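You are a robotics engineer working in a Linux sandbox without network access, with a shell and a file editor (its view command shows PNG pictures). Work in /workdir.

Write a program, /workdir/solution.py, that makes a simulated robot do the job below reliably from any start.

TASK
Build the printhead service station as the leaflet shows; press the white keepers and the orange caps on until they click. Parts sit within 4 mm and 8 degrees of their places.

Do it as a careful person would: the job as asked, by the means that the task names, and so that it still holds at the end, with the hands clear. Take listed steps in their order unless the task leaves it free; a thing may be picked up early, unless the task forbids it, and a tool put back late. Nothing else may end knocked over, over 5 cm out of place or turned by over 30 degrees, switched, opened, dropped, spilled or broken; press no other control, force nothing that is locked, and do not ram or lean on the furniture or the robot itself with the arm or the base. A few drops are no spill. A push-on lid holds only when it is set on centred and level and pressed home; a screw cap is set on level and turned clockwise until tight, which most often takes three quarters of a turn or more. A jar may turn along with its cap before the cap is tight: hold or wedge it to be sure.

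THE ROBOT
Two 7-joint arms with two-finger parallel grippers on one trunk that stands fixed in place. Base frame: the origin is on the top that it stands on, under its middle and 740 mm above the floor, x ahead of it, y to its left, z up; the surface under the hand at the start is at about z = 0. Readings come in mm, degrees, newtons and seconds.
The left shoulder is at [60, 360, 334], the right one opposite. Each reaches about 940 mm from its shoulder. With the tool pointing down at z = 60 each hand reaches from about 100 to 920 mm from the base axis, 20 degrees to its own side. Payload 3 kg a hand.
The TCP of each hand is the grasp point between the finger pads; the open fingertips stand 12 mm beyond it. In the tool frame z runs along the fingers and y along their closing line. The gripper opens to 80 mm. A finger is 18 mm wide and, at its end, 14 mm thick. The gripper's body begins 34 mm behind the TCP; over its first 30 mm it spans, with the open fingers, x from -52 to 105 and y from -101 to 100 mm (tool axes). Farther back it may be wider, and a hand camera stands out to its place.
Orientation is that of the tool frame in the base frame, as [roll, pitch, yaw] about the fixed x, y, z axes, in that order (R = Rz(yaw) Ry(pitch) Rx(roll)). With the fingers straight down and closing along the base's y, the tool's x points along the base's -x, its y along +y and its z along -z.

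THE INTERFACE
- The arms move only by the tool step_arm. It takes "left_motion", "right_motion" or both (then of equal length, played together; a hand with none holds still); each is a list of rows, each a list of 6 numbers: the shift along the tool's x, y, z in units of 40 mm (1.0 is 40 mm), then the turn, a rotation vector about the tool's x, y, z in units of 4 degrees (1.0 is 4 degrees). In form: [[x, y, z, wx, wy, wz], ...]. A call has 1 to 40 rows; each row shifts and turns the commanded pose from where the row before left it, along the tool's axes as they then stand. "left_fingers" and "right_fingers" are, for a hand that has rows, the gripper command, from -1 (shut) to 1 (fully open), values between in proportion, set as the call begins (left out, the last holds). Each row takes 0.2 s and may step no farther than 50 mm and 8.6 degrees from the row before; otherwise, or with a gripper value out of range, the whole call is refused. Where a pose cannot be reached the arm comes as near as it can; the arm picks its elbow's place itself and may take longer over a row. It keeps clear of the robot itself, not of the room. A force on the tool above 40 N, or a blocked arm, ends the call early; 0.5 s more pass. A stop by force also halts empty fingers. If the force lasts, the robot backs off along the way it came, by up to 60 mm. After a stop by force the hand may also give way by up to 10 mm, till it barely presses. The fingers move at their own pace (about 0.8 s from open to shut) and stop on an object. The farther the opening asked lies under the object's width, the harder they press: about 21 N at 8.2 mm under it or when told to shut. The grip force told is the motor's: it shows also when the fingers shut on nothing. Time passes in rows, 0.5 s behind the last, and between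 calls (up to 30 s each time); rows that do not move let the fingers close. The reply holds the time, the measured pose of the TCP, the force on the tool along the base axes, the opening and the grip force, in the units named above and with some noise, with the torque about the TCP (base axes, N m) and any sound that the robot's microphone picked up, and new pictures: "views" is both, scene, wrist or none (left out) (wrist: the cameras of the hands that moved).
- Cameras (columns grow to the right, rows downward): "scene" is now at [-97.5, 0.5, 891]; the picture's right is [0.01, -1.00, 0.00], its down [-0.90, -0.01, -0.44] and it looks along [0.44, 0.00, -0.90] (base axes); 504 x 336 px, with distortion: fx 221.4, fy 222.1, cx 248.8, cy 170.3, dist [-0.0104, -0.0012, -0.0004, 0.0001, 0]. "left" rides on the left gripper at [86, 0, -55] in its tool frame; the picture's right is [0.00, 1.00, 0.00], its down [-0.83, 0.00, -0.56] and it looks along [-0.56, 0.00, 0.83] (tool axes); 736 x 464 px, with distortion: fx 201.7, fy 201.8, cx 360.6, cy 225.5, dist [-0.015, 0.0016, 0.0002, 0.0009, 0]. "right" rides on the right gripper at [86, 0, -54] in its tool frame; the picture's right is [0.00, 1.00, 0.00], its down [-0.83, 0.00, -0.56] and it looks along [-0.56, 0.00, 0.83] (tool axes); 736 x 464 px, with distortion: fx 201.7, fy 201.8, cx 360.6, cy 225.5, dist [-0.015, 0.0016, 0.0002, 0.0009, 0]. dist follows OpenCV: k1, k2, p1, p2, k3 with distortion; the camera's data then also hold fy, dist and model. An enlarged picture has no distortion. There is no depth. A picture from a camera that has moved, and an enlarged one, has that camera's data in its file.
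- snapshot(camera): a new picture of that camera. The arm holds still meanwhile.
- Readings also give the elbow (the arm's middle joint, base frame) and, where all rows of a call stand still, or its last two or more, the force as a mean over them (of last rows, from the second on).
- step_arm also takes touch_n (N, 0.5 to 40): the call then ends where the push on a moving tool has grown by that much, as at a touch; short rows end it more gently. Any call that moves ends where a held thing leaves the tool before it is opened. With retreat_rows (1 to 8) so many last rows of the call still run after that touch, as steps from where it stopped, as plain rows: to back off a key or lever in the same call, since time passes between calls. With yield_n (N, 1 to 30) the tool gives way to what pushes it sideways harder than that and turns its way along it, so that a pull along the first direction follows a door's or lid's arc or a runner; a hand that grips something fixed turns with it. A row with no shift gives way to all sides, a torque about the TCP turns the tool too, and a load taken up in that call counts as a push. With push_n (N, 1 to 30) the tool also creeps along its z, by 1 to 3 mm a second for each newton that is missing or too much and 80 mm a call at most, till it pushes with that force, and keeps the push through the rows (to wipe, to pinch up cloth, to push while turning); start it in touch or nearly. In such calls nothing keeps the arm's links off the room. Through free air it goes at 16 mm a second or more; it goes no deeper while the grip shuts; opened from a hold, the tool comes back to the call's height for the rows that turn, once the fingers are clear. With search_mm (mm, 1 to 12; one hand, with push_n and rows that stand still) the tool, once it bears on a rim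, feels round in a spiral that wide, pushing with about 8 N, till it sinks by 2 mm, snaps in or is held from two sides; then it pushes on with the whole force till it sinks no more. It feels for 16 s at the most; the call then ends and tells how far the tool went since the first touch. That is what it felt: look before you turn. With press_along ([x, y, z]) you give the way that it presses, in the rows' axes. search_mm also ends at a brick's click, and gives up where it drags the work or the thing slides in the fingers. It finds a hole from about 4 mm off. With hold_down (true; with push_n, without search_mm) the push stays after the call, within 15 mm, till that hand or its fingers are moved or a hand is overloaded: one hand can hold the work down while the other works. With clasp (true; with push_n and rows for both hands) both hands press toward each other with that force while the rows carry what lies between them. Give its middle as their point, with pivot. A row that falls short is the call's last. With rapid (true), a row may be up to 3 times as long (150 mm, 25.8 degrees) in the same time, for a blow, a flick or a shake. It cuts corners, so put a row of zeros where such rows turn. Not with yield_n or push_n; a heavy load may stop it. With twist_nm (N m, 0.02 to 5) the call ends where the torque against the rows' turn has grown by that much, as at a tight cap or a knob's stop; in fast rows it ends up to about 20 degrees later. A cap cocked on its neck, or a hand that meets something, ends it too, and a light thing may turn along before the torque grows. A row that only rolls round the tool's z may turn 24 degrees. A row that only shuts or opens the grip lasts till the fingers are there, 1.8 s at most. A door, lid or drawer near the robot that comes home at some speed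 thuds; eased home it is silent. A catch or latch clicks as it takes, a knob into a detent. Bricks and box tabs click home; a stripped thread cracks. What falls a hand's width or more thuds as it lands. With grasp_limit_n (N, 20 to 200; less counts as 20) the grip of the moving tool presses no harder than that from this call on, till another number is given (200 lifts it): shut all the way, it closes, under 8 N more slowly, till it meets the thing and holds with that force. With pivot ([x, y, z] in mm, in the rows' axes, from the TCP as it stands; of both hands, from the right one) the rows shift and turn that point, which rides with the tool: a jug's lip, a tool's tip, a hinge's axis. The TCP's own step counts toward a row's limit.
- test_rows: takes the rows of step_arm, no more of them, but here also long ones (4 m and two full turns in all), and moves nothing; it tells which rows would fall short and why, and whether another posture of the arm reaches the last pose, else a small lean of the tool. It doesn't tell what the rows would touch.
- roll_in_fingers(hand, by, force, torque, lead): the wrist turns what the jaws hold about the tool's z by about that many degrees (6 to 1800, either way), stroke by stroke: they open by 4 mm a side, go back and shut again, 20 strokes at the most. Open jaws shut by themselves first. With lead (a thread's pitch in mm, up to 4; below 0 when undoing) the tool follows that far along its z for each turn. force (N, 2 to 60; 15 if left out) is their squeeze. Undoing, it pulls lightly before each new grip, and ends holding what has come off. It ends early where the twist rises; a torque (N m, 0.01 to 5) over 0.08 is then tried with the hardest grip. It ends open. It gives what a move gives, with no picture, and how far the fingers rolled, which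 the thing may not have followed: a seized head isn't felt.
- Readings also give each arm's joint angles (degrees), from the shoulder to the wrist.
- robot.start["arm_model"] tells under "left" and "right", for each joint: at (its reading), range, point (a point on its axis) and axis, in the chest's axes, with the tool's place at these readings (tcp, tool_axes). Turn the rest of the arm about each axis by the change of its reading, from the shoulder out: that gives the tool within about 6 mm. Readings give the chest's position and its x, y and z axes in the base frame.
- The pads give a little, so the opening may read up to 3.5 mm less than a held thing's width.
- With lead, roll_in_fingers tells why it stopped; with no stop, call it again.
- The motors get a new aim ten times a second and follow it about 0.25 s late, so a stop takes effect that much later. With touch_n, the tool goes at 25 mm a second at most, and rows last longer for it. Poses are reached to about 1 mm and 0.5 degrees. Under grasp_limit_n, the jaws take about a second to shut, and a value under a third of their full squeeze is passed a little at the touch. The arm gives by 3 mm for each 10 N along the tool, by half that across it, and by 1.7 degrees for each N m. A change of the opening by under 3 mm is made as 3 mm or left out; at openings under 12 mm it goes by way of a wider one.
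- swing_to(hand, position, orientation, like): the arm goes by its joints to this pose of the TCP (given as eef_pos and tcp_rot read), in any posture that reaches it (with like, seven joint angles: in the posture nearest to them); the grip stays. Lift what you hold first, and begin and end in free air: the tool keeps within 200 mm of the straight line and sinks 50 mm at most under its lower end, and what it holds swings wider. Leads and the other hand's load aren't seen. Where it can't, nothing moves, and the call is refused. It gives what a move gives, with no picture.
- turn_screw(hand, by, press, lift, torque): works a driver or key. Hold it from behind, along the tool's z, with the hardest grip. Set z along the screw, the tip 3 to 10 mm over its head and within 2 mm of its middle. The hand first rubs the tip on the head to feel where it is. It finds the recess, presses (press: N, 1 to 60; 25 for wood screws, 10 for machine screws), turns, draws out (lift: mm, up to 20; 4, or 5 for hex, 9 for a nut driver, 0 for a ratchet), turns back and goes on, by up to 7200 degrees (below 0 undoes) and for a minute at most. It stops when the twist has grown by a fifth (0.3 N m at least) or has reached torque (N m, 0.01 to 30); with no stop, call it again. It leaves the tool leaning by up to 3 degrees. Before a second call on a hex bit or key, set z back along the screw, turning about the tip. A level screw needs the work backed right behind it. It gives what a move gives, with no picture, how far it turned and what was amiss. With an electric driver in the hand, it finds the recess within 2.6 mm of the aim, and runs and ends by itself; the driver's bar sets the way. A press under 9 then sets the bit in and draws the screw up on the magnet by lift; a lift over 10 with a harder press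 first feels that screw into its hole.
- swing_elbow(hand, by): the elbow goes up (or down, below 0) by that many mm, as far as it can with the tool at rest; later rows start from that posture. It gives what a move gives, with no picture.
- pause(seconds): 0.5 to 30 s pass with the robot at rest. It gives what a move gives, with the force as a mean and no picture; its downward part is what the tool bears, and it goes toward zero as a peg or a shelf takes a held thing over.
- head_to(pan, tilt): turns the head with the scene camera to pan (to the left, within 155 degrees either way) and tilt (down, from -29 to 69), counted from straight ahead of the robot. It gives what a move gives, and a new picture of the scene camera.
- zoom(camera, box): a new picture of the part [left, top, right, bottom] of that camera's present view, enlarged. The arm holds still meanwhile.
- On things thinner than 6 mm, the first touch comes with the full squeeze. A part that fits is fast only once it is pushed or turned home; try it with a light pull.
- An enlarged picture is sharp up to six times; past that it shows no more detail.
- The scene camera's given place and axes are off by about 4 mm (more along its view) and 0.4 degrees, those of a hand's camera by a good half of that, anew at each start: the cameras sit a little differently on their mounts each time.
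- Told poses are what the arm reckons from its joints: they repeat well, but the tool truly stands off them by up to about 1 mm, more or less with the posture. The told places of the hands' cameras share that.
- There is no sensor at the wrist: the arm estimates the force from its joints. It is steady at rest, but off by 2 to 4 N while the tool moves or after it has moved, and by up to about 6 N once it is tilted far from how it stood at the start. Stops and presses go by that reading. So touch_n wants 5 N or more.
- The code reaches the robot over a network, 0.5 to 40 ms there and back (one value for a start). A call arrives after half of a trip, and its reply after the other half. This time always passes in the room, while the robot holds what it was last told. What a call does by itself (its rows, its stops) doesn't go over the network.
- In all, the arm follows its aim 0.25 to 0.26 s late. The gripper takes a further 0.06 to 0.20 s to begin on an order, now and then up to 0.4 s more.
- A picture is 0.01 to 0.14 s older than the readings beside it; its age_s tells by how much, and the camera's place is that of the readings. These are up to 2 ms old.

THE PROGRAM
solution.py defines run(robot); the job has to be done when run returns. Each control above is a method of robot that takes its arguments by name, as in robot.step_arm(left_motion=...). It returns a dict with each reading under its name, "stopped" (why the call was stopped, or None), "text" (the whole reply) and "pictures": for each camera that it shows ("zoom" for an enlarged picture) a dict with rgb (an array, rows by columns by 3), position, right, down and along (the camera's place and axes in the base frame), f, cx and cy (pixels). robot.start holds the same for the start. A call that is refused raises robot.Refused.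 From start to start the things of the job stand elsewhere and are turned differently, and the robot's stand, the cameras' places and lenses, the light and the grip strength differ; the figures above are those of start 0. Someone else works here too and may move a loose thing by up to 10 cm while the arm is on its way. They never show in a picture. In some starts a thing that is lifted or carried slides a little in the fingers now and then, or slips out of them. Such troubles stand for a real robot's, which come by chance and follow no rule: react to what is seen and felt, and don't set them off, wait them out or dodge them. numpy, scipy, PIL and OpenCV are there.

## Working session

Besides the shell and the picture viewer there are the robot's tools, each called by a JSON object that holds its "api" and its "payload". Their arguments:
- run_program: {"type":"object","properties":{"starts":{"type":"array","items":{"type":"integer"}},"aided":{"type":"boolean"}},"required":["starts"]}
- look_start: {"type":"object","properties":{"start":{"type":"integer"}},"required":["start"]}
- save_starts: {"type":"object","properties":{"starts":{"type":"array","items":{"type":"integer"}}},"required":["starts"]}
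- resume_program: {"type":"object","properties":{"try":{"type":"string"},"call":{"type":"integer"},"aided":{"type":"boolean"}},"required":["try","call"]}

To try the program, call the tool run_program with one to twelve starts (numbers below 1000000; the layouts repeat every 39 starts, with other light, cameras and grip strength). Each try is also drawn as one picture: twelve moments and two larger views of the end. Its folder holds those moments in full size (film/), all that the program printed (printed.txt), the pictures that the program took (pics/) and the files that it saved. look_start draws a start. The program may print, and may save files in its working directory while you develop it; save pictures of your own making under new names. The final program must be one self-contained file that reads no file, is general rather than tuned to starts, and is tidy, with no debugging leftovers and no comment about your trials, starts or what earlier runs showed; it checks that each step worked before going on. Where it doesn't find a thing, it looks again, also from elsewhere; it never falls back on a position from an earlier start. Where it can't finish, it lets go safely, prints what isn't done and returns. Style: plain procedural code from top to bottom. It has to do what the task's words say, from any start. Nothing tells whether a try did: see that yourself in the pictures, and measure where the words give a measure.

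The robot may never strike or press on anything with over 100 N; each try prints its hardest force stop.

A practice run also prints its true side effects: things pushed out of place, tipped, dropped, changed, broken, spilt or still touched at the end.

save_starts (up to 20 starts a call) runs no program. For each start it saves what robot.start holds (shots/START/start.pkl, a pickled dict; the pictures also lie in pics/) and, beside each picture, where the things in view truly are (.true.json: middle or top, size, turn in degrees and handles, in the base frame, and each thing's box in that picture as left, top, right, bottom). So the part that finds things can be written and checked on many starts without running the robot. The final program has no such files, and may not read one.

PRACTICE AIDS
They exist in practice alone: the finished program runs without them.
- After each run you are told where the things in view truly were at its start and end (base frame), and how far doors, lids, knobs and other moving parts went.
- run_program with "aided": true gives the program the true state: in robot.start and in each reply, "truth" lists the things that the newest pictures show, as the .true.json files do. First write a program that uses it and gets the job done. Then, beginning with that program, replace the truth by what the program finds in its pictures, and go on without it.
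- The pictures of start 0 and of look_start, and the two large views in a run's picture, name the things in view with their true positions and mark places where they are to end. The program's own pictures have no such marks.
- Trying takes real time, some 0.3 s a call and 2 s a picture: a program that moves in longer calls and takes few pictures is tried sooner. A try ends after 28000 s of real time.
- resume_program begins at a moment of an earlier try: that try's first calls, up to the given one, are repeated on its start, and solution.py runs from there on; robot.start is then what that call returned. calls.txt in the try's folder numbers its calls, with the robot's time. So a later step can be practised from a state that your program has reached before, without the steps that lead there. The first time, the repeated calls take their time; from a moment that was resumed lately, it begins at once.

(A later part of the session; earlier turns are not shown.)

```bash
cd /workdir; cat src/e_find.py
```

```text
# ---------------------------------------------------------------- telling things from the bench by colour

TINTS = np.float32([[1, -0.5, 1 / 3], [-1, -0.5, 1 / 3], [0, 1, 1 / 3]])
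BENCH = [(x, y, 0) for x in (130, 440) for y in (-430, 560)]


def disc(radius):
    return cv2.getStructuringElement(cv2.MORPH_ELLIPSE, (2 * round(radius) + 1,) * 2)


def widened(mask, radius):
    return cv2.dilate(mask.astype(np.uint8), disc(radius)) > 0


def patched(mask, per_mm):
    """The mask with narrow gaps closed and small holes filled."""
    closed = cv2.morphologyEx(mask.astype(np.uint8), cv2.MORPH_CLOSE, disc(1.2 * per_mm))
    _, holes, stats, _ = cv2.connectedComponentsWithStats(1 - closed, connectivity=4)
    return (closed > 0) | (stats[:, cv2.CC_STAT_AREA] < 600 * per_mm ** 2)[holes]


def outline(view, solids):
    """The pixels that the convex solids cover."""
    mask = np.zeros(view["rgb"].shape[:2], np.uint8)
    for corners in apply(inverse(view["eye"]), solids):
        ahead, behind = corners[corners[:, 2] > 10], corners[corners[:, 2] <= 10, None]
        if len(ahead):
            cuts = ahead + (behind - ahead) * (ahead[:, 2:] - 10) / (ahead[:, 2:] - behind[..., 2:])
            corners = np.r_[ahead, cuts.reshape(-1, 3)]
            pixels = view["f"] * corners[:, :2] / corners[:, 2:] + view["centre"]
            cv2.fillConvexPoly(mask, cv2.convexHull(np.rint(8 * pixels).astype(np.int32)), 1, shift=3)
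    return mask > 0


def robot_outline(world, view):
    mask = outline(view, apply(np.concatenate([STAND, view["tool"] @ hand_blocks(view["opening"])[:7]]), CUBE))
    directions = unit(np.array([way for way in itertools.product((-1, 0, 1), repeat=3) if any(way)], float))
    for hand, arm in world["arms"].items():
        centres = ball_centres(arm, view["postures"][hand])
        ahead = (apply(inverse(view["eye"]), centres)[:, 2] > arm["radius"]) & ((arm["link"] < 5) | (hand != view["hand"]))
        mask |= outline(view, centres[ahead, None] + (arm["radius"][ahead, None, None] + 8) * directions)
    return widened(mask, 3)


def sort_colours(world, view):
    """Adds to the view which pixels show the bench and which show each of the things' colours."""
    tints = np.log(cv2.GaussianBlur(view["rgb"].astype(np.float32), (0, 0), 1.0) + 10) @ TINTS
    seen, known, per_mm = ~robot_outline(world, view), world["bench tint"], view["f"] / view["eye"][2, 3]
    if view["hand"] not in known:
        known[view["hand"]] = np.median(tints[seen & outline(view, [BENCH])], axis=0)
    bench = known[view["hand"]]
    alike = seen & (np.linalg.norm((tints - bench)[..., :2], axis=2) < 0.1) & (tints[..., 2] > bench[2] - 0.8)
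    for thing in station_of(world):
        alike &= ~outline(view, hull_of(thing["kind"], thing["pose"]))
    if alike.mean() > 0.03:
        bench = np.median(tints[alike], axis=0)
    redness, blueness, brightness = np.moveaxis(tints - bench, 2, 0)
    weight, lit = (sum(part * cv2.blur(np.float32(image), (round(mm * per_mm),) * 2) for mm, part in ((60, 1), (130, 0.05)))
                   for image in (alike, alike * brightness))
    brightness = brightness - lit / (weight + 0.001)
    colours = dict(orange=redness > 0.28, blue=blueness > 0.7, green=(redness < -0.3) & (blueness < 0.45))
    coloured = colours["orange"] | colours["blue"] | colours["green"]
    neutral = (blueness > 0.11) & ~coloured
    colours["grey"] = neutral & ~widened(coloured, 2)
    colours["pale"] = colours["grey"] & (brightness > -0.1)
    colours["any"] = coloured | neutral
    view.update(seen=seen, per_mm=per_mm, neutral=neutral, redness=redness, brightness=brightness,
                colours={colour: patched(mask, per_mm) for colour, mask in colours.items()})
    return view


# ---------------------------------------------------------------- recognising things by their outlines

PATCH = 96


def station_of(world):
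    return [thing for thing in world["things"] if thing["seat"] is not None]


def loose_of(world, kind):
    return [thing for thing in world["things"] if thing["seat"] is None and thing["kind"] == kind]


def place_station(world, pose):
    for thing in station_of(world):
        thing["pose"] = pose @ thing["seat"]


def join_station(world):
    """Makes the kind of thing that the chassis and the parts in it are together."""
    pieces = [(KINDS[thing["kind"]], thing["seat"]) for thing in station_of(world)] or [(KINDS["chassis"], shift())]
    solids = [apply(seat, solid) for kind, seat in pieces for solid in kind["shape"]["solids"]]
    KINDS["station"] = make_kind("any", KINDS["chassis"]["size"], solids, blocks=[seat @ piece for kind, seat in pieces for piece in kind["blocks"]])


def hull_of(kind, pose):
    return apply(pose, KINDS[kind]["shape"]["points"])[None] if KINDS[kind]["round"] else apply(pose @ KINDS[kind]["blocks"], CUBE)


def cover(view, kind, pose):
    """The pixels that such a thing covers, and those of them that must show its colour: a pale thing's sides take on the bench's."""
    hull = hull_of(kind, pose)
    whole = outline(view, hull)
    return whole, outline(view, np.maximum(hull, [-np.inf, -np.inf, hull[..., 2].max() - 3])) if KINDS[kind]["colour"] == "pale" else whole


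def evidence(world, view, kind):
    """The pixels that speak for a loose thing of the kind, and those that speak against it."""
    colour = KINDS[kind]["colour"]
    mask = view["colours"][colour] & view["seen"]
    against = view["seen"] & ~(view["colours"][colour] | view["neutral"])
    leaflet = outline(view, apply(world["room"][:1], CUBE))
    if leaflet.any():
        thick = cv2.morphologyEx(np.uint8(mask & ~leaflet), cv2.MORPH_OPEN, disc(3 * view["per_mm"])) > 0
        mask = mask & (thick | ~widened(leaflet, 6 * view["per_mm"]))
    for thing in station_of(world) if kind != "station" else ():
        own = KINDS[thing["kind"]]["colour"]
        if own == colour or {own, colour} <= {"pale", "grey", "black"}:
            covered = widened(outline(view, hull_of(thing["kind"], thing["pose"])), 2.5 * view["per_mm"])
            if own == "black":
                tips = widened(outline(view, apply(thing["pose"] @ POST_TIPS, CUBE)), 2.5 * view["per_mm"])
                covered = tips | covered & ~view["colours"]["pale"]
            mask = mask & ~covered
    return mask, against


def cut_out(view, spot, kind, image):
    """A small view of the image round the spot, about twice as wide as a thing of the kind."""
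    centre = project(view, spot)
    scale = PATCH / 2.2 * apply(inverse(view["eye"]), spot)[2] / view["f"] / np.linalg.norm(KINDS[kind]["size"])
    small = cv2.warpAffine(cv2.GaussianBlur(np.float32(image), (0, 0), max(0.3 / scale, 0.3)),
                           np.c_[scale * np.eye(2), PATCH / 2 - scale * centre], (PATCH, PATCH))
    return dict(rgb=small, eye=view["eye"], f=view["f"] * scale, centre=(view["centre"] - centre) * scale + PATCH / 2)


def match_outlines(view, blob, against, kind, level):
    """For each way that the kind can rest: how well its outline covers the blob and spares what is against it, and the pose."""
    spot = on_level(view, np.argwhere(blob).mean(axis=0)[::-1], level + KINDS[kind]["size"].min() / 2)
    patch, contra = cut_out(view, spot, kind, blob), cut_out(view, spot, kind, against)["rgb"]
    pro, area = patch["rgb"], blob.sum() * (patch["f"] / view["f"]) ** 2
    matches = []
    for rest in [spin(), spin(z=180)] if kind == "station" else RESTS[:4 if KINDS[kind]["round"] else 6]:
        best = -np.inf, None
        for heading in [0] if KINDS[kind]["round"] and abs(rest[2, 2]) > 0.9 else np.arange(0, 180, 7.5):
            pose = resting(kind, spin(z=heading) @ rest, *spot[:2], level)
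            shown, lit = cover(patch, kind, pose)
            left, top, width, height = cv2.boundingRect(shown.astype(np.uint8))
            gains, losses = (cv2.matchTemplate(weights, np.float32(mask[top:top + height, left:left + width]), cv2.TM_CCORR)
                             for weights, mask in ((pro, shown), (contra, lit)))
            _, gain, _, corner = cv2.minMaxLoc(gains - losses)
            score = gain / max(area, 0.6 * lit.sum())
            if score > best[0]:
                middle = middle_of(dict(kind=kind, pose=pose))
                best = score, shift(*on_level(patch, project(patch, middle) + corner - [left, top], middle[2]) - middle) @ pose
        matches.append(best)
    return matches


def levels_under(world, view, pixel, kind):
    """The heights on which a thing that shows at the pixel may rest: the bench, or parts of the station."""
    if kind == "station" or not world["mishaps"]:
        return [0.0]
    size, levels = KINDS[kind]["size"], set()
    for piece in [block(-900, 900, -900, 900, -1, 0), *(world["things"][0]["pose"] @ KINDS["station"]["blocks"])]:
        top = apply(piece, [0, 0, 1])[2]
        spot = on_level(view, pixel, top + size.min() / 2) - [0, 0, size.min() / 2]
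        if np.linalg.norm(piece[:3, :2]) > 5 and point_gaps(spot, piece[None]) < size.min() / 2:
            levels.add(round(top))
    under = on_level(view, pixel, size.min() / 2) * [1, 1, 0]
    if point_gaps(under, blocks_of(world["things"][0])) < 0.1:
        levels.discard(0)
    return sorted(levels)


def sightings(world, view, kind, mask, against):
    """Blobs in the view that may be things of the kind, each with the poses that match it."""
    count, blobs, stats, centres = cv2.connectedComponentsWithStats(mask.astype(np.uint8))
    size, eye, found = np.sort(KINDS[kind]["size"]), view["eye"][:3, 3], []
    for k in range(1, count):
        spot, ray = on_level(view, centres[k], 8), rays_through(view, centres[k])
        area = stats[k, cv2.CC_STAT_AREA] * (np.linalg.norm(spot - eye) / view["f"]) ** 2 * (ray @ view["eye"][:3, 2]) ** 3
        on_bench = world["bench"][0] < spot[1] < world["bench"][1] and spot[0] > -60 and point_gaps(spot, world["room"][:2]) > 2
        if not on_bench or not 0.3 * size[0] * size[1] < area < 2.6 * size[1] * size[2]:
            continue
        blob, levels = blobs == k, levels_under(world, view, centres[k], kind)
        rim = widened(blob, 7) & ~widened(blob, 3) & view["seen"]
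        if any(levels) or (rim & view["colours"]["any"]).sum() < 0.6 * rim.sum():
            matches = sorted((match for level in levels for match in match_outlines(view, blob, against, kind, level)), key=lambda match: -match[0])
            if matches and matches[0][0] > 0.4:
                cut = (widened(blob, 3) & ~view["seen"]).any() or blob.sum() > blob[2:-2, 2:-2].sum()
                found.append(dict(kind=kind, pose=matches[0][1], score=matches[0][0] - 0.4 * cut, view=view,
                                  poses=[pose for score, pose in matches[:10] if score > matches[0][0] - 0.2]))
    return found


def agreement(view, kind, pose, mask, against):
    """How far the view's colours bear such a thing out (1 at best), with the share of the thing that shows."""
    inside, lit = cover(view, kind, pose)
    shown = lit & view["seen"]
    if shown.sum() < 20:
        return 0.0, 0.0
    spilt = mask & widened(inside, 5 * view["per_mm"]) & ~inside
    score = (shown.sum() - 0.3 * (shown & ~mask).sum() - 1.2 * (shown & against).sum() - spilt.sum()) / shown.sum()
    if KINDS[kind]["colour"] in ("pale", "grey"):
        dim, bright = np.percentile(view["brightness"][shown], (35, 70))
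        score += 0.5 * np.clip((dim - 0.28 if KINDS[kind]["colour"] == "pale" else 0.33 - bright) / 0.3, -1, 0.3)
    return score, (shown.sum() / lit.sum() * in_picture(view, project(view, hull_of(kind, pose)), 0).mean()) ** 3


def hollow_end(view, kind, pose):
    """1 where the view shows that the part's hollow end lies as the pose has it, -1 where it is the other way round, else 0."""
    for height, side in ((KINDS[kind]["size"][2], 1), (0, -1)) if kind in ("cap", "keeper") else ():
        way = view["eye"][:3, 3] - apply(pose, [0, 0, height])
        spots = ([(x, y, height) for x in np.arange(-4, 4.1, 0.5) for y in (-6, 0, 6)] if kind == "cap"
                 else discs((0.7, height), (2, height), (5.3, height)))
        pixels = project(view, apply(pose, spots))
        if (side * pose[:3, 2] @ unit(way) - 0.32) * view["f"] / np.linalg.norm(way) > 0.45 and in_picture(view, pixels, 2).all():
            if kind == "cap":
                return side if np.percentile(sample(view["redness"], pixels[None]), 4) < 0.2 else -side
            middle, inner, rim = sample(view["brightness"], pixels.reshape(3, -1, 2))
            return -side if np.percentile([middle, inner], 25) < np.median(rim) - 0.3 else side
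    return 0


def hand_shape(opening):
    return make_shape(apply(hand_blocks(opening)[:7], CUBE))


def blockers(view, things):
    """What may hide parts of a thing in the view: the hand and those of the things that are near."""
    near_by = [thing for thing in things if in_picture(view, project(view, apply(blocks_of(thing), CUBE)), -200).any()]
    return [(hand_shape(view["opening"]), view["tool"]), *((KINDS[thing["kind"]]["shape"], thing["pose"]) for thing in near_by)]


def same_rest(kind, first, second, mm):
    """Whether two poses of a part are nearly the same, but for turns that leave it looking alike."""
    apart = np.linalg.norm(middle_of(dict(kind=kind, pose=first)) - middle_of(dict(kind=kind, pose=second)))
    along = first[:3, 0] @ second[:3, 0]
    return apart < mm and first[:3, 2] @ second[:3, 2] > 0.96 and (KINDS[kind]["round"] or (along if kind == "station" else abs(along)) > 0.96)


def is_upright(thing):
    return thing["pose"][2, 2] > 0.9


def is_perched(thing):
    """Whether a loose part lies on something other than the bench."""
    return lowest(blocks_of(thing)) > 2 or np.abs(thing["pose"][2, :3]).max() < 0.998


def slanted(views, proofs, kind, start):
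    """The pose near the start, at any slant, whose outlines best cover the kind's colour in all the views."""
    middle = middle_of(dict(kind=kind, pose=start))
    weights = [1.2 * mask - 0.2 * view["seen"] - 0.6 * against for view, (mask, against) in zip(views, proofs)]
    patches = [cut_out(view, middle, kind, image) for view, image in zip(views, weights)]
    best, centred = (-np.inf, start), shift(z=KINDS[kind]["size"][2] / 2)
    for size in np.r_[0, np.geomspace(1, 0.12, 500)]:
        step = size * RANDOM.normal(0, [4, 4, 4, 20, 20, 20]) * (RANDOM.random(6) < 0.5)
        pose = nudged(best[1] @ centred, step) @ inverse(centred)
        gain = sum(patch["rgb"][outline(patch, hull_of(kind, pose))].sum() for patch in patches)
        best = max(best, (gain, pose), key=lambda option: option[0])
    return best[1]


def refined(views, others, kind, start):
    """The pose near the start that fits the views' edges best, and the share of them that was found."""
    perched = is_perched(dict(kind=kind, pose=start))
    spread = np.array([2, 2, 2, 5, 5, 5] if perched else [3, 3, 0.1, 0.03, 0.03, 5], float)
    if KINDS[kind]["round"] and abs(start[2, 2]) > 0.9:
        spread[5] = 0.03
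    pose, share = fit_edges(views, lambda view, pose: visible_edges(view, KINDS[kind]["shape"], pose, others[id(view)]), start, spread)
    if KINDS[kind]["round"] and abs(pose[2, 2]) < 0.99:
        pose = pose @ spin(z=heading_of(pose[2]))
    return (pose if perched else settled(kind, pose)), share


def likelihood(world, views, proofs, kind, pose, known):
    """How well the views' colours bear the pose out, with a little extra for a likely rest and for a known pose."""
    scores, weights = np.transpose([agreement(view, kind, pose, *proof) for view, proof in zip(views, proofs)])
    likely = kind != "cap" and pose[2, 2] > (-0.7 if world["mishaps"] else 0.9)
    wrong_way = sum(hollow_end(view, kind, pose) for view in views) < 0
    return scores @ weights / (weights.sum() + 0.15) - 0.3 * wrong_way + 0.11 * likely + 0.12 * any(same_rest(kind, pose, old, 8) for old in known)


def recognise(world, views, kind, known):
    """The things of the kind that the views show, the likeliest first; poses like the known ones are preferred."""
    proofs, found, size = [evidence(world, view, kind) for view in views], [], KINDS[kind]["size"].max()
    others = {id(view): blockers(view, station_of(world) if kind != "station" else []) for view in views}
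    blobs = [blob for view, proof in zip(views, proofs) for blob in sightings(world, view, kind, *proof)]
    for blob in sorted(blobs, key=lambda blob: -blob["score"]):
        if any(np.linalg.norm(middle_of(blob) - middle_of(thing)) < 0.5 * size for thing in found):
            continue
        starts, options = blob["poses"] + [old for old in known if np.linalg.norm(old[:3, 3] - blob["pose"][:3, 3]) < size], []
        close = blob["view"]["per_mm"] > 2.5
        if close and len(views) > 1 and point_gaps(middle_of(blob) * [1, 1, 0], blocks_of(world["things"][0])) < size / 2:
            starts += [slanted(views, proofs, kind, start) for start in starts]
        for start in starts:
            pose, share = refined(views if close else [blob["view"]], others, kind, start)
            score = likelihood(world, views, proofs, kind, pose, known) + 0.6 * share + 0.6 * close * (share - 0.65)
            options.append(dict(kind=kind, pose=pose, share=share, score=score))
        found.append(max(options, key=lambda thing: thing["score"]))
        note("  seen", kind, middle_of(found[-1]), found[-1]["pose"][2, :3], round(found[-1]["score"], 2), round(found[-1]["share"], 2), "|", [(round(float(o["score"]), 2), round(float(o["share"]), 2)) for o in sorted(options, key=lambda o: -o["score"])[1:6]])
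    return sorted(found, key=lambda thing: -thing["score"])


# ---------------------------------------------------------------- surveying the bench

# Rounds of viewpoints, as (x, distance to the hand's own side, heading, tilt).
VIEWPOINTS = [[(350, 400, 180, 19), (350, 120, 180, 19)],
              [(420, 540, 180, 14), (420, 250, 180, 14), (400, -10, 180, 14)],
              [(300, 230, 90, 20), (300, 230, 270, 20)]]
# How far (mm) round its supposed place a part is looked for: one whose way round is in doubt, and one that has gone astray.
CLOSE_LOOK, WIDE_LOOK = 30, 110
LEAFLET_WIDTH = 420
GRID_X, GRID_Y = np.arange(200, 620, 4), np.arange(-800, 800, 4)
GRID = np.stack(np.broadcast_arrays(GRID_X[:, None], GRID_Y, 0), axis=-1)


def map_bench(views):
    """For a grid over the bench: the cells that some view shows, that some view shows bare, and that some view shows pale."""
    shown, bare, pale = np.zeros((3, len(GRID_X), len(GRID_Y)), bool)
    for view in views:
        pixels = project(view, GRID)
        seen, taken, light = (sample(np.uint8(mask), pixels) > 0 for mask in (view["seen"], view["colours"]["any"], view["colours"]["pale"]))
        seen &= in_picture(view, pixels, 1)
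        shown, bare, pale = shown | seen, bare | seen & ~taken, pale | seen & light
    return shown, bare, pale


def large_patches(world, shown, covered):
    """The cells at the back of the bench that lie under things of some size."""
    at_back = (GRID[..., 0] > 420) & (GRID_Y > world["bench"][0] + 50) & (GRID_Y < world["bench"][1] - 50)
    return cv2.morphologyEx(np.uint8(covered), cv2.MORPH_OPEN, np.ones((11, 15), np.uint8)) & shown & at_back


def find_leaflet(world, shown, bare, pale):
    """Finds the bench's ends and the lower edge of the leaflet."""
    world["bench"] = GRID_Y[bare[GRID_X < 440].mean(axis=0) > 0.3][[0, -1]] + [-20, 20]
    large = large_patches(world, shown, ~bare)
    front = large.argmax(axis=0)
    sheet = large.any(axis=0) & pale[np.minimum(front + 2, len(GRID_X) - 1), np.arange(len(GRID_Y))]
    sheet &= np.abs(GRID_X[front] - np.median(GRID_X[front[sheet]] if sheet.any() else 0)) < 25
    sheet = max(np.split(np.flatnonzero(sheet), np.flatnonzero(np.diff(GRID_Y[sheet]) > 100) + 1), key=len)
    if len(sheet) > 60:
        slope, foot = theilslopes(GRID_X[front[sheet]] - 2, GRID_Y[sheet], method="joint")[:2]
        middle, width = GRID_Y[sheet[[0, -1]]].mean(), LEAFLET_WIDTH + abs(LEAFLET_WIDTH - np.ptp(GRID_Y[sheet])) + 4
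        world["room"] = leaflet_blocks(shift(foot + slope * middle, middle) @ spin(z=-np.degrees(slope)), width)


def find_bystanders(world, shown, bare):
    """Adds to the room whatever else of some size stands at the back."""
    known = np.concatenate([STAND, *(blocks_of(thing) for thing in world["things"])])
    beside_leaflet = np.abs(apply(inverse(world["room"][0]), GRID)[..., 1]) > 1.15
    covered = cv2.morphologyEx(np.uint8(~bare & beside_leaflet & (point_gaps(GRID, known) > 10)), cv2.MORPH_CLOSE, disc(2))
    large = large_patches(world, shown, covered)
    others = [block(GRID_X[top] - 4, GRID_X[top] + 120, GRID_Y[left] - 10, GRID_Y[left + across_it - 1] + 10, 0, 56)
              for left, top, across_it, _, area in cv2.connectedComponentsWithStats(large)[2][1:] if area > 40]
    world["room"] = np.array([*world["room"][:2], *others])


def steps_left(world):
    return [(kind, seat) for kind, seat in STEPS if not any(thing["seat"] is seat for thing in world["things"])]


def take_stock(world, views):
    """Renews where the station and the loose parts are; tells whether all were found."""
    before = world["things"]
    join_station(world)
    stations = recognise(world, views, "station", [thing["pose"] for thing in before[:1]])
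    if not stations or stations[0]["score"] < 1.05:
        return False
    world["things"] = station_of(world) or [dict(kind="chassis", seat=shift())]
    place_station(world, stations[0]["pose"])
    wanted = [kind for kind, _ in steps_left(world)]
    candidates = [found for kind in dict.fromkeys(wanted)
                  for found in recognise(world, views, kind, [old["pose"] for old in before if old["kind"] == kind]) if found["score"] > 0.85 - 0.15 * is_perched(found)]
    for found in candidates:
        dismissed = sum(np.linalg.norm(middle_of(found) - place) < 10 for place in world["dismissed"])
        found["score"] -= 0.3 * is_perched(found) + 0.3 * dismissed
    for found in sorted(candidates, key=lambda found: -found["score"]):
        kind, pose = found["kind"], found["pose"]
        if kind in wanted and all(point_gaps(middle_of(found), blocks_of(thing)) > 3 for thing in world["things"] if thing["seat"] is None):
            plain = is_upright(found) and not is_perched(found) and kind != "cap"
            thing = next((old for old in before if old["kind"] == kind and old["seat"] is None and same_rest(kind, pose, old["pose"], 8)),
                         dict(kind=kind, seat=None, failed=[], doubt=0 if plain else CLOSE_LOOK))
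            world["things"].append(dict(thing, pose=pose, doubt=min(thing["doubt"], CLOSE_LOOK)))
            wanted.remove(kind)
    return not wanted


def survey(world):
    """Looks over the whole bench, from ever more places until everything is found; tells whether it was."""
    views = []
    for viewpoints in VIEWPOINTS:
        for hand in sorted(HANDS, key=lambda hand: is_parked(world, hand)):
            for x, y, heading, tilt in viewpoints if park(world, other_hand(hand)) else ():
                if swing_to_pose(world, hand, shift(x, y * side_of(hand), 400) @ pointing_down(heading, tilt)):
                    open_wide(world, hand)
                    views += [sort_colours(world, enlarge(world, hand, [218, top, 518, top + 189])) for top in (5, 120)]
        if views:
            shown, bare, pale = map_bench(views)
            find_leaflet(world, shown, bare, pale)
            complete = take_stock(world, views)
            find_bystanders(world, shown, bare)
            if complete:
                return True
    return False
```

```bash
cd /workdir; cat src/f_plan.py
```

```text
# ---------------------------------------------------------------- choosing grasps and places

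HOVER = 65
TILTS = (0, 8, -8, 16, -16, 24, -24, 34, -32, 42)
# Grasps with the pads' corners, for parts close to an obstacle: (tilt, mm towards the camera, mm up).
CRAMPED = [(-32, 6, 0), (42, -6, 0), (52, 0, 3), (52, -6, 3)]
# How far the fingers may be turned from a part's faces, to lift it out of a place where they cannot be square to them.
ASKEW = (15, -15, 30, -30)
# How the fingertips may bear on a part to slide it: (tilt, mm back from its middle).
PRESSES = [(0, 0), (16, 0), (-16, 0), (32, 0), (-32, 0), (45, 0), (58, 0), (58, 3), (58, 6)]
APPROACH_PLAY, RELEASE_PLAY = 10.0, 4.0
# Where the empty chassis can be gripped, by its well or a rim: (x, y, the hand's heading, width).
HANDLES = [(-86, 0, 0, 58.8), (-86, 0, 90, 42.8), *((x, y, 0, 2.7) for x in (30, 70) for y in (-38.5, 38.5))]


def grasps(thing, skews=(0,)):
    """Ways to take the part where it rests, as (cost, tool pose, width), the cheapest first."""
    kind, pose = KINDS[thing["kind"]], thing["pose"]
    heights = apply(pose, kind["shape"]["points"])[:, 2]
    hold = apply(pose, [0, 0, kind["hold"] if is_upright(thing) else 0.62 * kind["size"][2]])
    if not is_upright(thing):
        hold[2] = max(middle_of(thing)[2], heights.max() - 8)
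    if kind["round"] and abs(pose[2, 2]) > 0.99:
        closings = [(heading, 0) for heading in np.arange(0, 360, 22.5)]
    else:
        closings = [(heading_of(pose[:, k]) + side, k) for k in range(3) for side in (-90, 90) if abs(pose[2, k]) < 0.5 and kind["size"][k] < 70]
    leans = [*itertools.product(TILTS, (0, -5, 5), (0, 3))] if is_perched(thing) else [(tilt, 0, 0) for tilt in TILTS] + CRAMPED
    options = []
    for (heading, k), (tilt, aside, up), skew in itertools.product(closings, leans, skews):
        across_it = np.ptp(corners_of(thing) @ spin(z=heading)[:3, 0])
        width = kind["size"][k] * np.cos(np.radians(skew)) + min(across_it, 40) * np.sin(np.radians(abs(skew)))
        centre = hold + (middle_of(thing) - hold) @ pose[:3, k] * pose[:3, k]
        tool = shift(*centre) @ pointing_down(heading + skew, tilt) @ shift(aside, 0, -6)
        tool[2, 3] += max(heights.min() + 1, hold[2] - 6) + up - lowest(tool @ FINGER[0])
        if width < 70 and block_gaps(tool @ np.array(PALM), blocks_of(thing)).min() > 1:
            cost = 1.2 * abs(tilt) + 20 * (k == 2) + 6 * abs(aside) + 10 * up + round(10 * abs(pose[2, k])) * 10 + abs(skew)
            options.append((cost, tool, width))
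    return sorted(options, key=lambda option: option[0])


def gripped(thing, tool):
    """The part's pose in the tool's frame once the fingers have squared and centred it."""
    kind = KINDS[thing["kind"]]
    grip = inverse(tool) @ thing["pose"] @ shift(z=kind["size"][2] / 2)
    k = np.argmax(np.abs(grip[1, :3]))
    closing = grip[:3, :3] @ (grip[1, :3] * ([1, 1, 0] if kind["round"] and k < 2 else np.eye(3)[k]))
    return nudged(grip, np.r_[0, -grip[1, 3], 0, turn_onto(closing, [0, 1, 0])]) @ shift(z=-kind["size"][2] / 2)


def set_downs(kind, grip):
    """For a part held so: the quarter turns that it would still lack once set down, with the tool's tilt for that."""
    for axis, sign in itertools.product(range(3), (1, -1)):
        up = sign * grip[:3, axis]
        exact = np.degrees(np.arctan2(up[0], -up[2]))
        tilt = np.clip(exact, min(TILTS), max(TILTS))
        if abs(up[1]) < 0.2 and abs(exact - tilt) < 19 and (axis == 2 or not KINDS[kind]["round"] or axis == np.argmin(np.abs(grip[1, :2]))):
            yield (1 - sign if axis == 2 else 1), tilt


def free_spots(world, hand, without=None):
    """A few places on the bench, far from other things, easy for the hand to reach and not far from the chassis."""
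    spots = np.array([(x, y, 8) for x in range(200, 481, 20) for y in range(-440, 441, 20)], float)
    room = point_gaps(spots, obstacles(world, without))
    shoulder = np.linalg.norm(spots[:, :2] - world["arms"][hand]["point"][1, :2], axis=1)
    costs = (np.maximum(100 - room, 0) + 0.4 * np.maximum(np.abs(shoulder - 470) - 60, 0)
             + 0.1 * np.linalg.norm(spots - world["things"][0]["pose"][:3, 3], axis=1))
    chosen = []
    for k in np.argsort(costs):
        if room[k] > 45 and all(np.linalg.norm(spots[k] - spot) > 90 for spot in chosen):
            chosen.append(spots[k])
    return [spot[:2] for spot in chosen[:4]]


def settled(kind, pose):
    """Where a part comes to rest that is let go on the bench nearly level."""
    k = np.argmax(np.abs(pose[2, :3]))
    turn = spin(*turn_onto(pose[:3, k] * np.sign(pose[2, k]), [0, 0, 1])) @ shift(*-pose[:3, 3]) @ pose
    return resting(kind, turn, *middle_of(dict(kind=kind, pose=pose))[:2])


def along_fingers(tool):
    """The way back along the fingers, for each mm of height."""
    return tool[:3, 2] / tool[2, 2]


def priced(world, hand, tool, way, opening, blocks, start):
    """The cost and the posture of hovering that way back from the tool pose."""
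    key = hand, opening, (np.r_[tool.ravel(), way].round(2) + 0.0).tobytes()
    if key not in world["stances"]:
        world["stances"][key] = stances(world, hand, tool, opening, blocks, HOVER * way)
    return best_stance(world["stances"][key], start)


def plan_seating(world, thing, seat, hold, start):
    """The best way to bring a part that is held so into its seat."""
    blocks, best = obstacles(world, thing), None
    for turn in np.arange(0, 360, 22.5) if KINDS[thing["kind"]]["round"] else (0, 180):
        goal = seat @ spin(z=turn)
        tool = world["things"][0]["pose"] @ goal @ inverse(hold["grip"])
        cost, posture = priced(world, hold["hand"], tool, UP, hold["width"] + RELEASE_PLAY, blocks, start)
        if posture is not None and (best is None or cost < best["cost"]):
            best = dict(cost=cost, tool=tool, posture=posture, goal=goal)
    return best


def plan_set_down(world, thing, seat, hold, start, turns_left):
    """A way to put a part that is held so on the bench, so many turns from upright, where the next move can take it."""
    blocks, kind, grip = obstacles(world, thing), thing["kind"], hold["grip"]
    turns = [pointing_down(heading, tilt) for left, tilt in set_downs(kind, grip) if left == turns_left for heading in range(0, 360, 30)]
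    for spot in free_spots(world, hold["hand"], thing):
        options = []
        for turn in turns:
            tool = resting(kind, turn @ grip, *spot) @ inverse(grip)
            tool[2, 3] += np.clip(0.8 - lowest(tool @ hand_blocks(hold["width"])), 0, 2.5)
            cost, posture = priced(world, hold["hand"], tool, along_fingers(tool), hold["width"] + APPROACH_PLAY, blocks, start)
            if posture is not None and block_gaps(tool @ grip @ KINDS[kind]["blocks"], blocks).min() > 20:
                options.append(dict(cost=cost, tool=tool, way=along_fingers(tool), posture=posture))
        for option in sorted(options, key=lambda option: option["cost"])[:4]:
            later = dict(thing, pose=settled(kind, option["tool"] @ grip), failed=[])
            future = dict(world, things=[later if other is thing else other for other in world["things"]], held=None)
            if seat is None or plan_move(future, later, seat, turns_left - 1):
                return option
    return None


def plan_release(world, thing, seat, hold, start, turns_left):
    """The release of a held part: in its seat for turns_left below zero, or else on the bench."""
    if turns_left < 0:
        release = plan_seating(world, thing, seat, hold, start)
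    else:
        release = plan_set_down(world, thing, seat, hold, start, turns_left)
    return release and {**release, "turns left": turns_left}


def has_failed(thing, hand, tool):
    return any(hand == other and near(tool, failed, 15 if is_perched(thing) else 2.5, 6) for other, failed in thing["failed"])


def plan_move(world, thing, seat, turns_left, skews=(0,)):
    """The best grasp and release that take the part to its seat, or to a rest with so many turns to go."""
    if turns_left < 0 and thing["pose"][2, 2] < 0.9:
        return None
    blocks, best = obstacles(world, thing), None
    for extra, group in itertools.groupby(grasps(thing, skews), key=lambda grasp: grasp[0]):
        picks = []
        if best and extra + 35 > best[0]:
            break
        for (_, tool, width), hand in itertools.product(group, HANDS):
            hold = dict(hand=hand, width=width, grip=gripped(thing, tool), tool=tool, way=UP if is_perched(thing) else along_fingers(tool))
            if not has_failed(thing, hand, tool) and (turns_left < 0 or turns_left in dict(set_downs(thing["kind"], hold["grip"]))):
                cost, hold["posture"] = priced(world, hand, tool, hold["way"], width + APPROACH_PLAY, blocks, posture_of(world, hand))
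                if hold["posture"] is not None:
                    picks.append((cost + extra + 8 * (not is_parked(world, other_hand(hand))), hold))
        for cost, hold in sorted(picks, key=lambda pick: pick[0])[:None if turns_left < 0 else 2]:
            if best and cost + (15 if turns_left < 0 else 35) > best[0]:
                break
            release = plan_release(world, thing, seat, hold, hold["posture"], turns_left)
            if release and (best is None or cost + release["cost"] < best[0]):
                best = cost + release["cost"], hold, release
    return best and best[1:]


def plan_transfer(world, thing, seat):
    """The move that brings the part nearest to its seat, or else one that just lifts it out to a free spot."""
    world["stances"] = {}
    plans = (plan_move(world, thing, seat, turns_left) for turns_left in range(-(seat is not None), 3))
    return next(filter(None, plans), None) or plan_move(world, thing, None, round(1 - thing["pose"][2, 2]), ASKEW)


def plan_slide(world, thing, seat):
    """A way to slide a part under the shut fingertips, from where it cannot be taken to where it can."""
    blocks, top = obstacles(world, thing), np.r_[middle_of(thing)[:2], corners_of(thing)[:, 2].max()]
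    room, presses, world["stances"] = min(block_gaps(blocks_of(thing), blocks).min(), 8) - 1, [], {}
    for hand, heading, (tilt, back) in itertools.product(HANDS, range(0, 360, 15), PRESSES):
        tool = shift(*top) @ spin(z=heading) @ shift(-back) @ pointing_down(0, tilt) @ shift(9 * np.sign(tilt), 0, -12)
        cost, posture = priced(world, hand, tool, along_fingers(tool), 0, blocks, posture_of(world, hand))
        if posture is not None and not has_failed(thing, hand, tool):
            presses.append(dict(cost=cost + abs(tilt) + 10 * back, hand=hand, posture=posture, tool=tool))
    ways = [far * spin(z=heading)[:3, 0] for heading in range(0, 360, 30) for far in (20, 40, 60)]
    ways = [way for way in ways if all(block_gaps(shift(*part * way) @ blocks_of(thing), blocks).min() > room for part in np.linspace(0.2, 1, 5))]
    for way in sorted(ways, key=lambda way: 0.3 * abs(top[0] + way[0] - 330) - point_gaps(top + way, blocks))[:12]:
        later = dict(thing, pose=shift(*way) @ thing["pose"], failed=[])
        for press in sorted(presses, key=lambda press: press["cost"])[:6]:
            tools = [shift(*part * way) @ press["tool"] for part in np.linspace(0.2, 1, 5)]
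            if all(block_gaps(tool @ hand_blocks(0)[6:], blocks).min() > 6 * k / 4 and len(stances(world, press["hand"], tool, 0, blocks)[1])
                   for k, tool in enumerate(tools)):
                if plan_transfer(dict(world, things=[later if other is thing else other for other in world["things"]]), later, seat):
                    return dict(press, way=way)
                break
    return None


def seats_in_reach(world, pose, limit):
    """Whether each part can be brought to its seat below this cost, with room to spare, were the chassis at the pose."""
    things = [dict(kind=kind, pose=pose @ seat) for kind, seat in [("chassis", shift()), *STEPS]]
    while len(things) > 1:
        thing, world["stances"] = things.pop(), {}
        blocks = np.concatenate([obstacles(dict(world, things=things)), *(drum(*foot, 106, 155, 16) for foot in FEET)])
        if not any(extra + priced(world, hand, tool, UP, width + RELEASE_PLAY, blocks, posture_of(world, hand))[0] < limit
                   for extra, tool, width in grasps(thing) if extra + 20 < limit for hand in HANDS):
            return False
    return True


def plan_drag(world):
    """A way to slide the empty chassis a little, to where its seats are in reach."""
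    chassis = world["things"][0]
    blocks, pose = obstacles(world, chassis), chassis["pose"]
    room = min(block_gaps(blocks_of(chassis), blocks).min(), 12) - 1
    steps = [np.r_[far * spin(z=heading)[:3, 0], 0, 0, turn] for far in (20, 40) for heading in range(0, 360, 30) for turn in (0, -10, 10, -20, 20)]
    for limit, step in itertools.product((60, 85), sorted(steps, key=lambda step: np.linalg.norm(step * [1, 1, 0, 0, 0, 2]))):
        poses, options = [nudged(pose, part * step) for part in np.linspace(0, 1, 5)], []
        if any(block_gaps(at @ KINDS["chassis"]["blocks"], blocks).min() < room for at in poses) or not seats_in_reach(world, poses[-1], limit):
            continue
        world["stances"] = {}
        for hand, (x, y, heading, width), side, tilt in itertools.product(HANDS, HANDLES, (0, 180), (0, 16, -16)):
            hold = shift(x, y) @ pointing_down(heading + side, tilt) @ shift(z=-12)
            hold[2, 3] += FLOOR + 2 - lowest(hold @ FINGER[0])
            cost, posture = priced(world, hand, pose @ hold, UP, width + APPROACH_PLAY, blocks, posture_of(world, hand))
            if posture is not None:
                cost += abs(tilt) + 20 * (width < 10) + max(priced(world, hand, at @ hold, UP, width + APPROACH_PLAY, blocks, posture)[0] for at in poses)
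                options.append(dict(cost=cost, hand=hand, posture=posture, width=width, grip=inverse(hold), end=poses[-1] @ hold))
        if any(np.isfinite(option["cost"]) for option in options):
            return min(options, key=lambda option: option["cost"])
    return None
```

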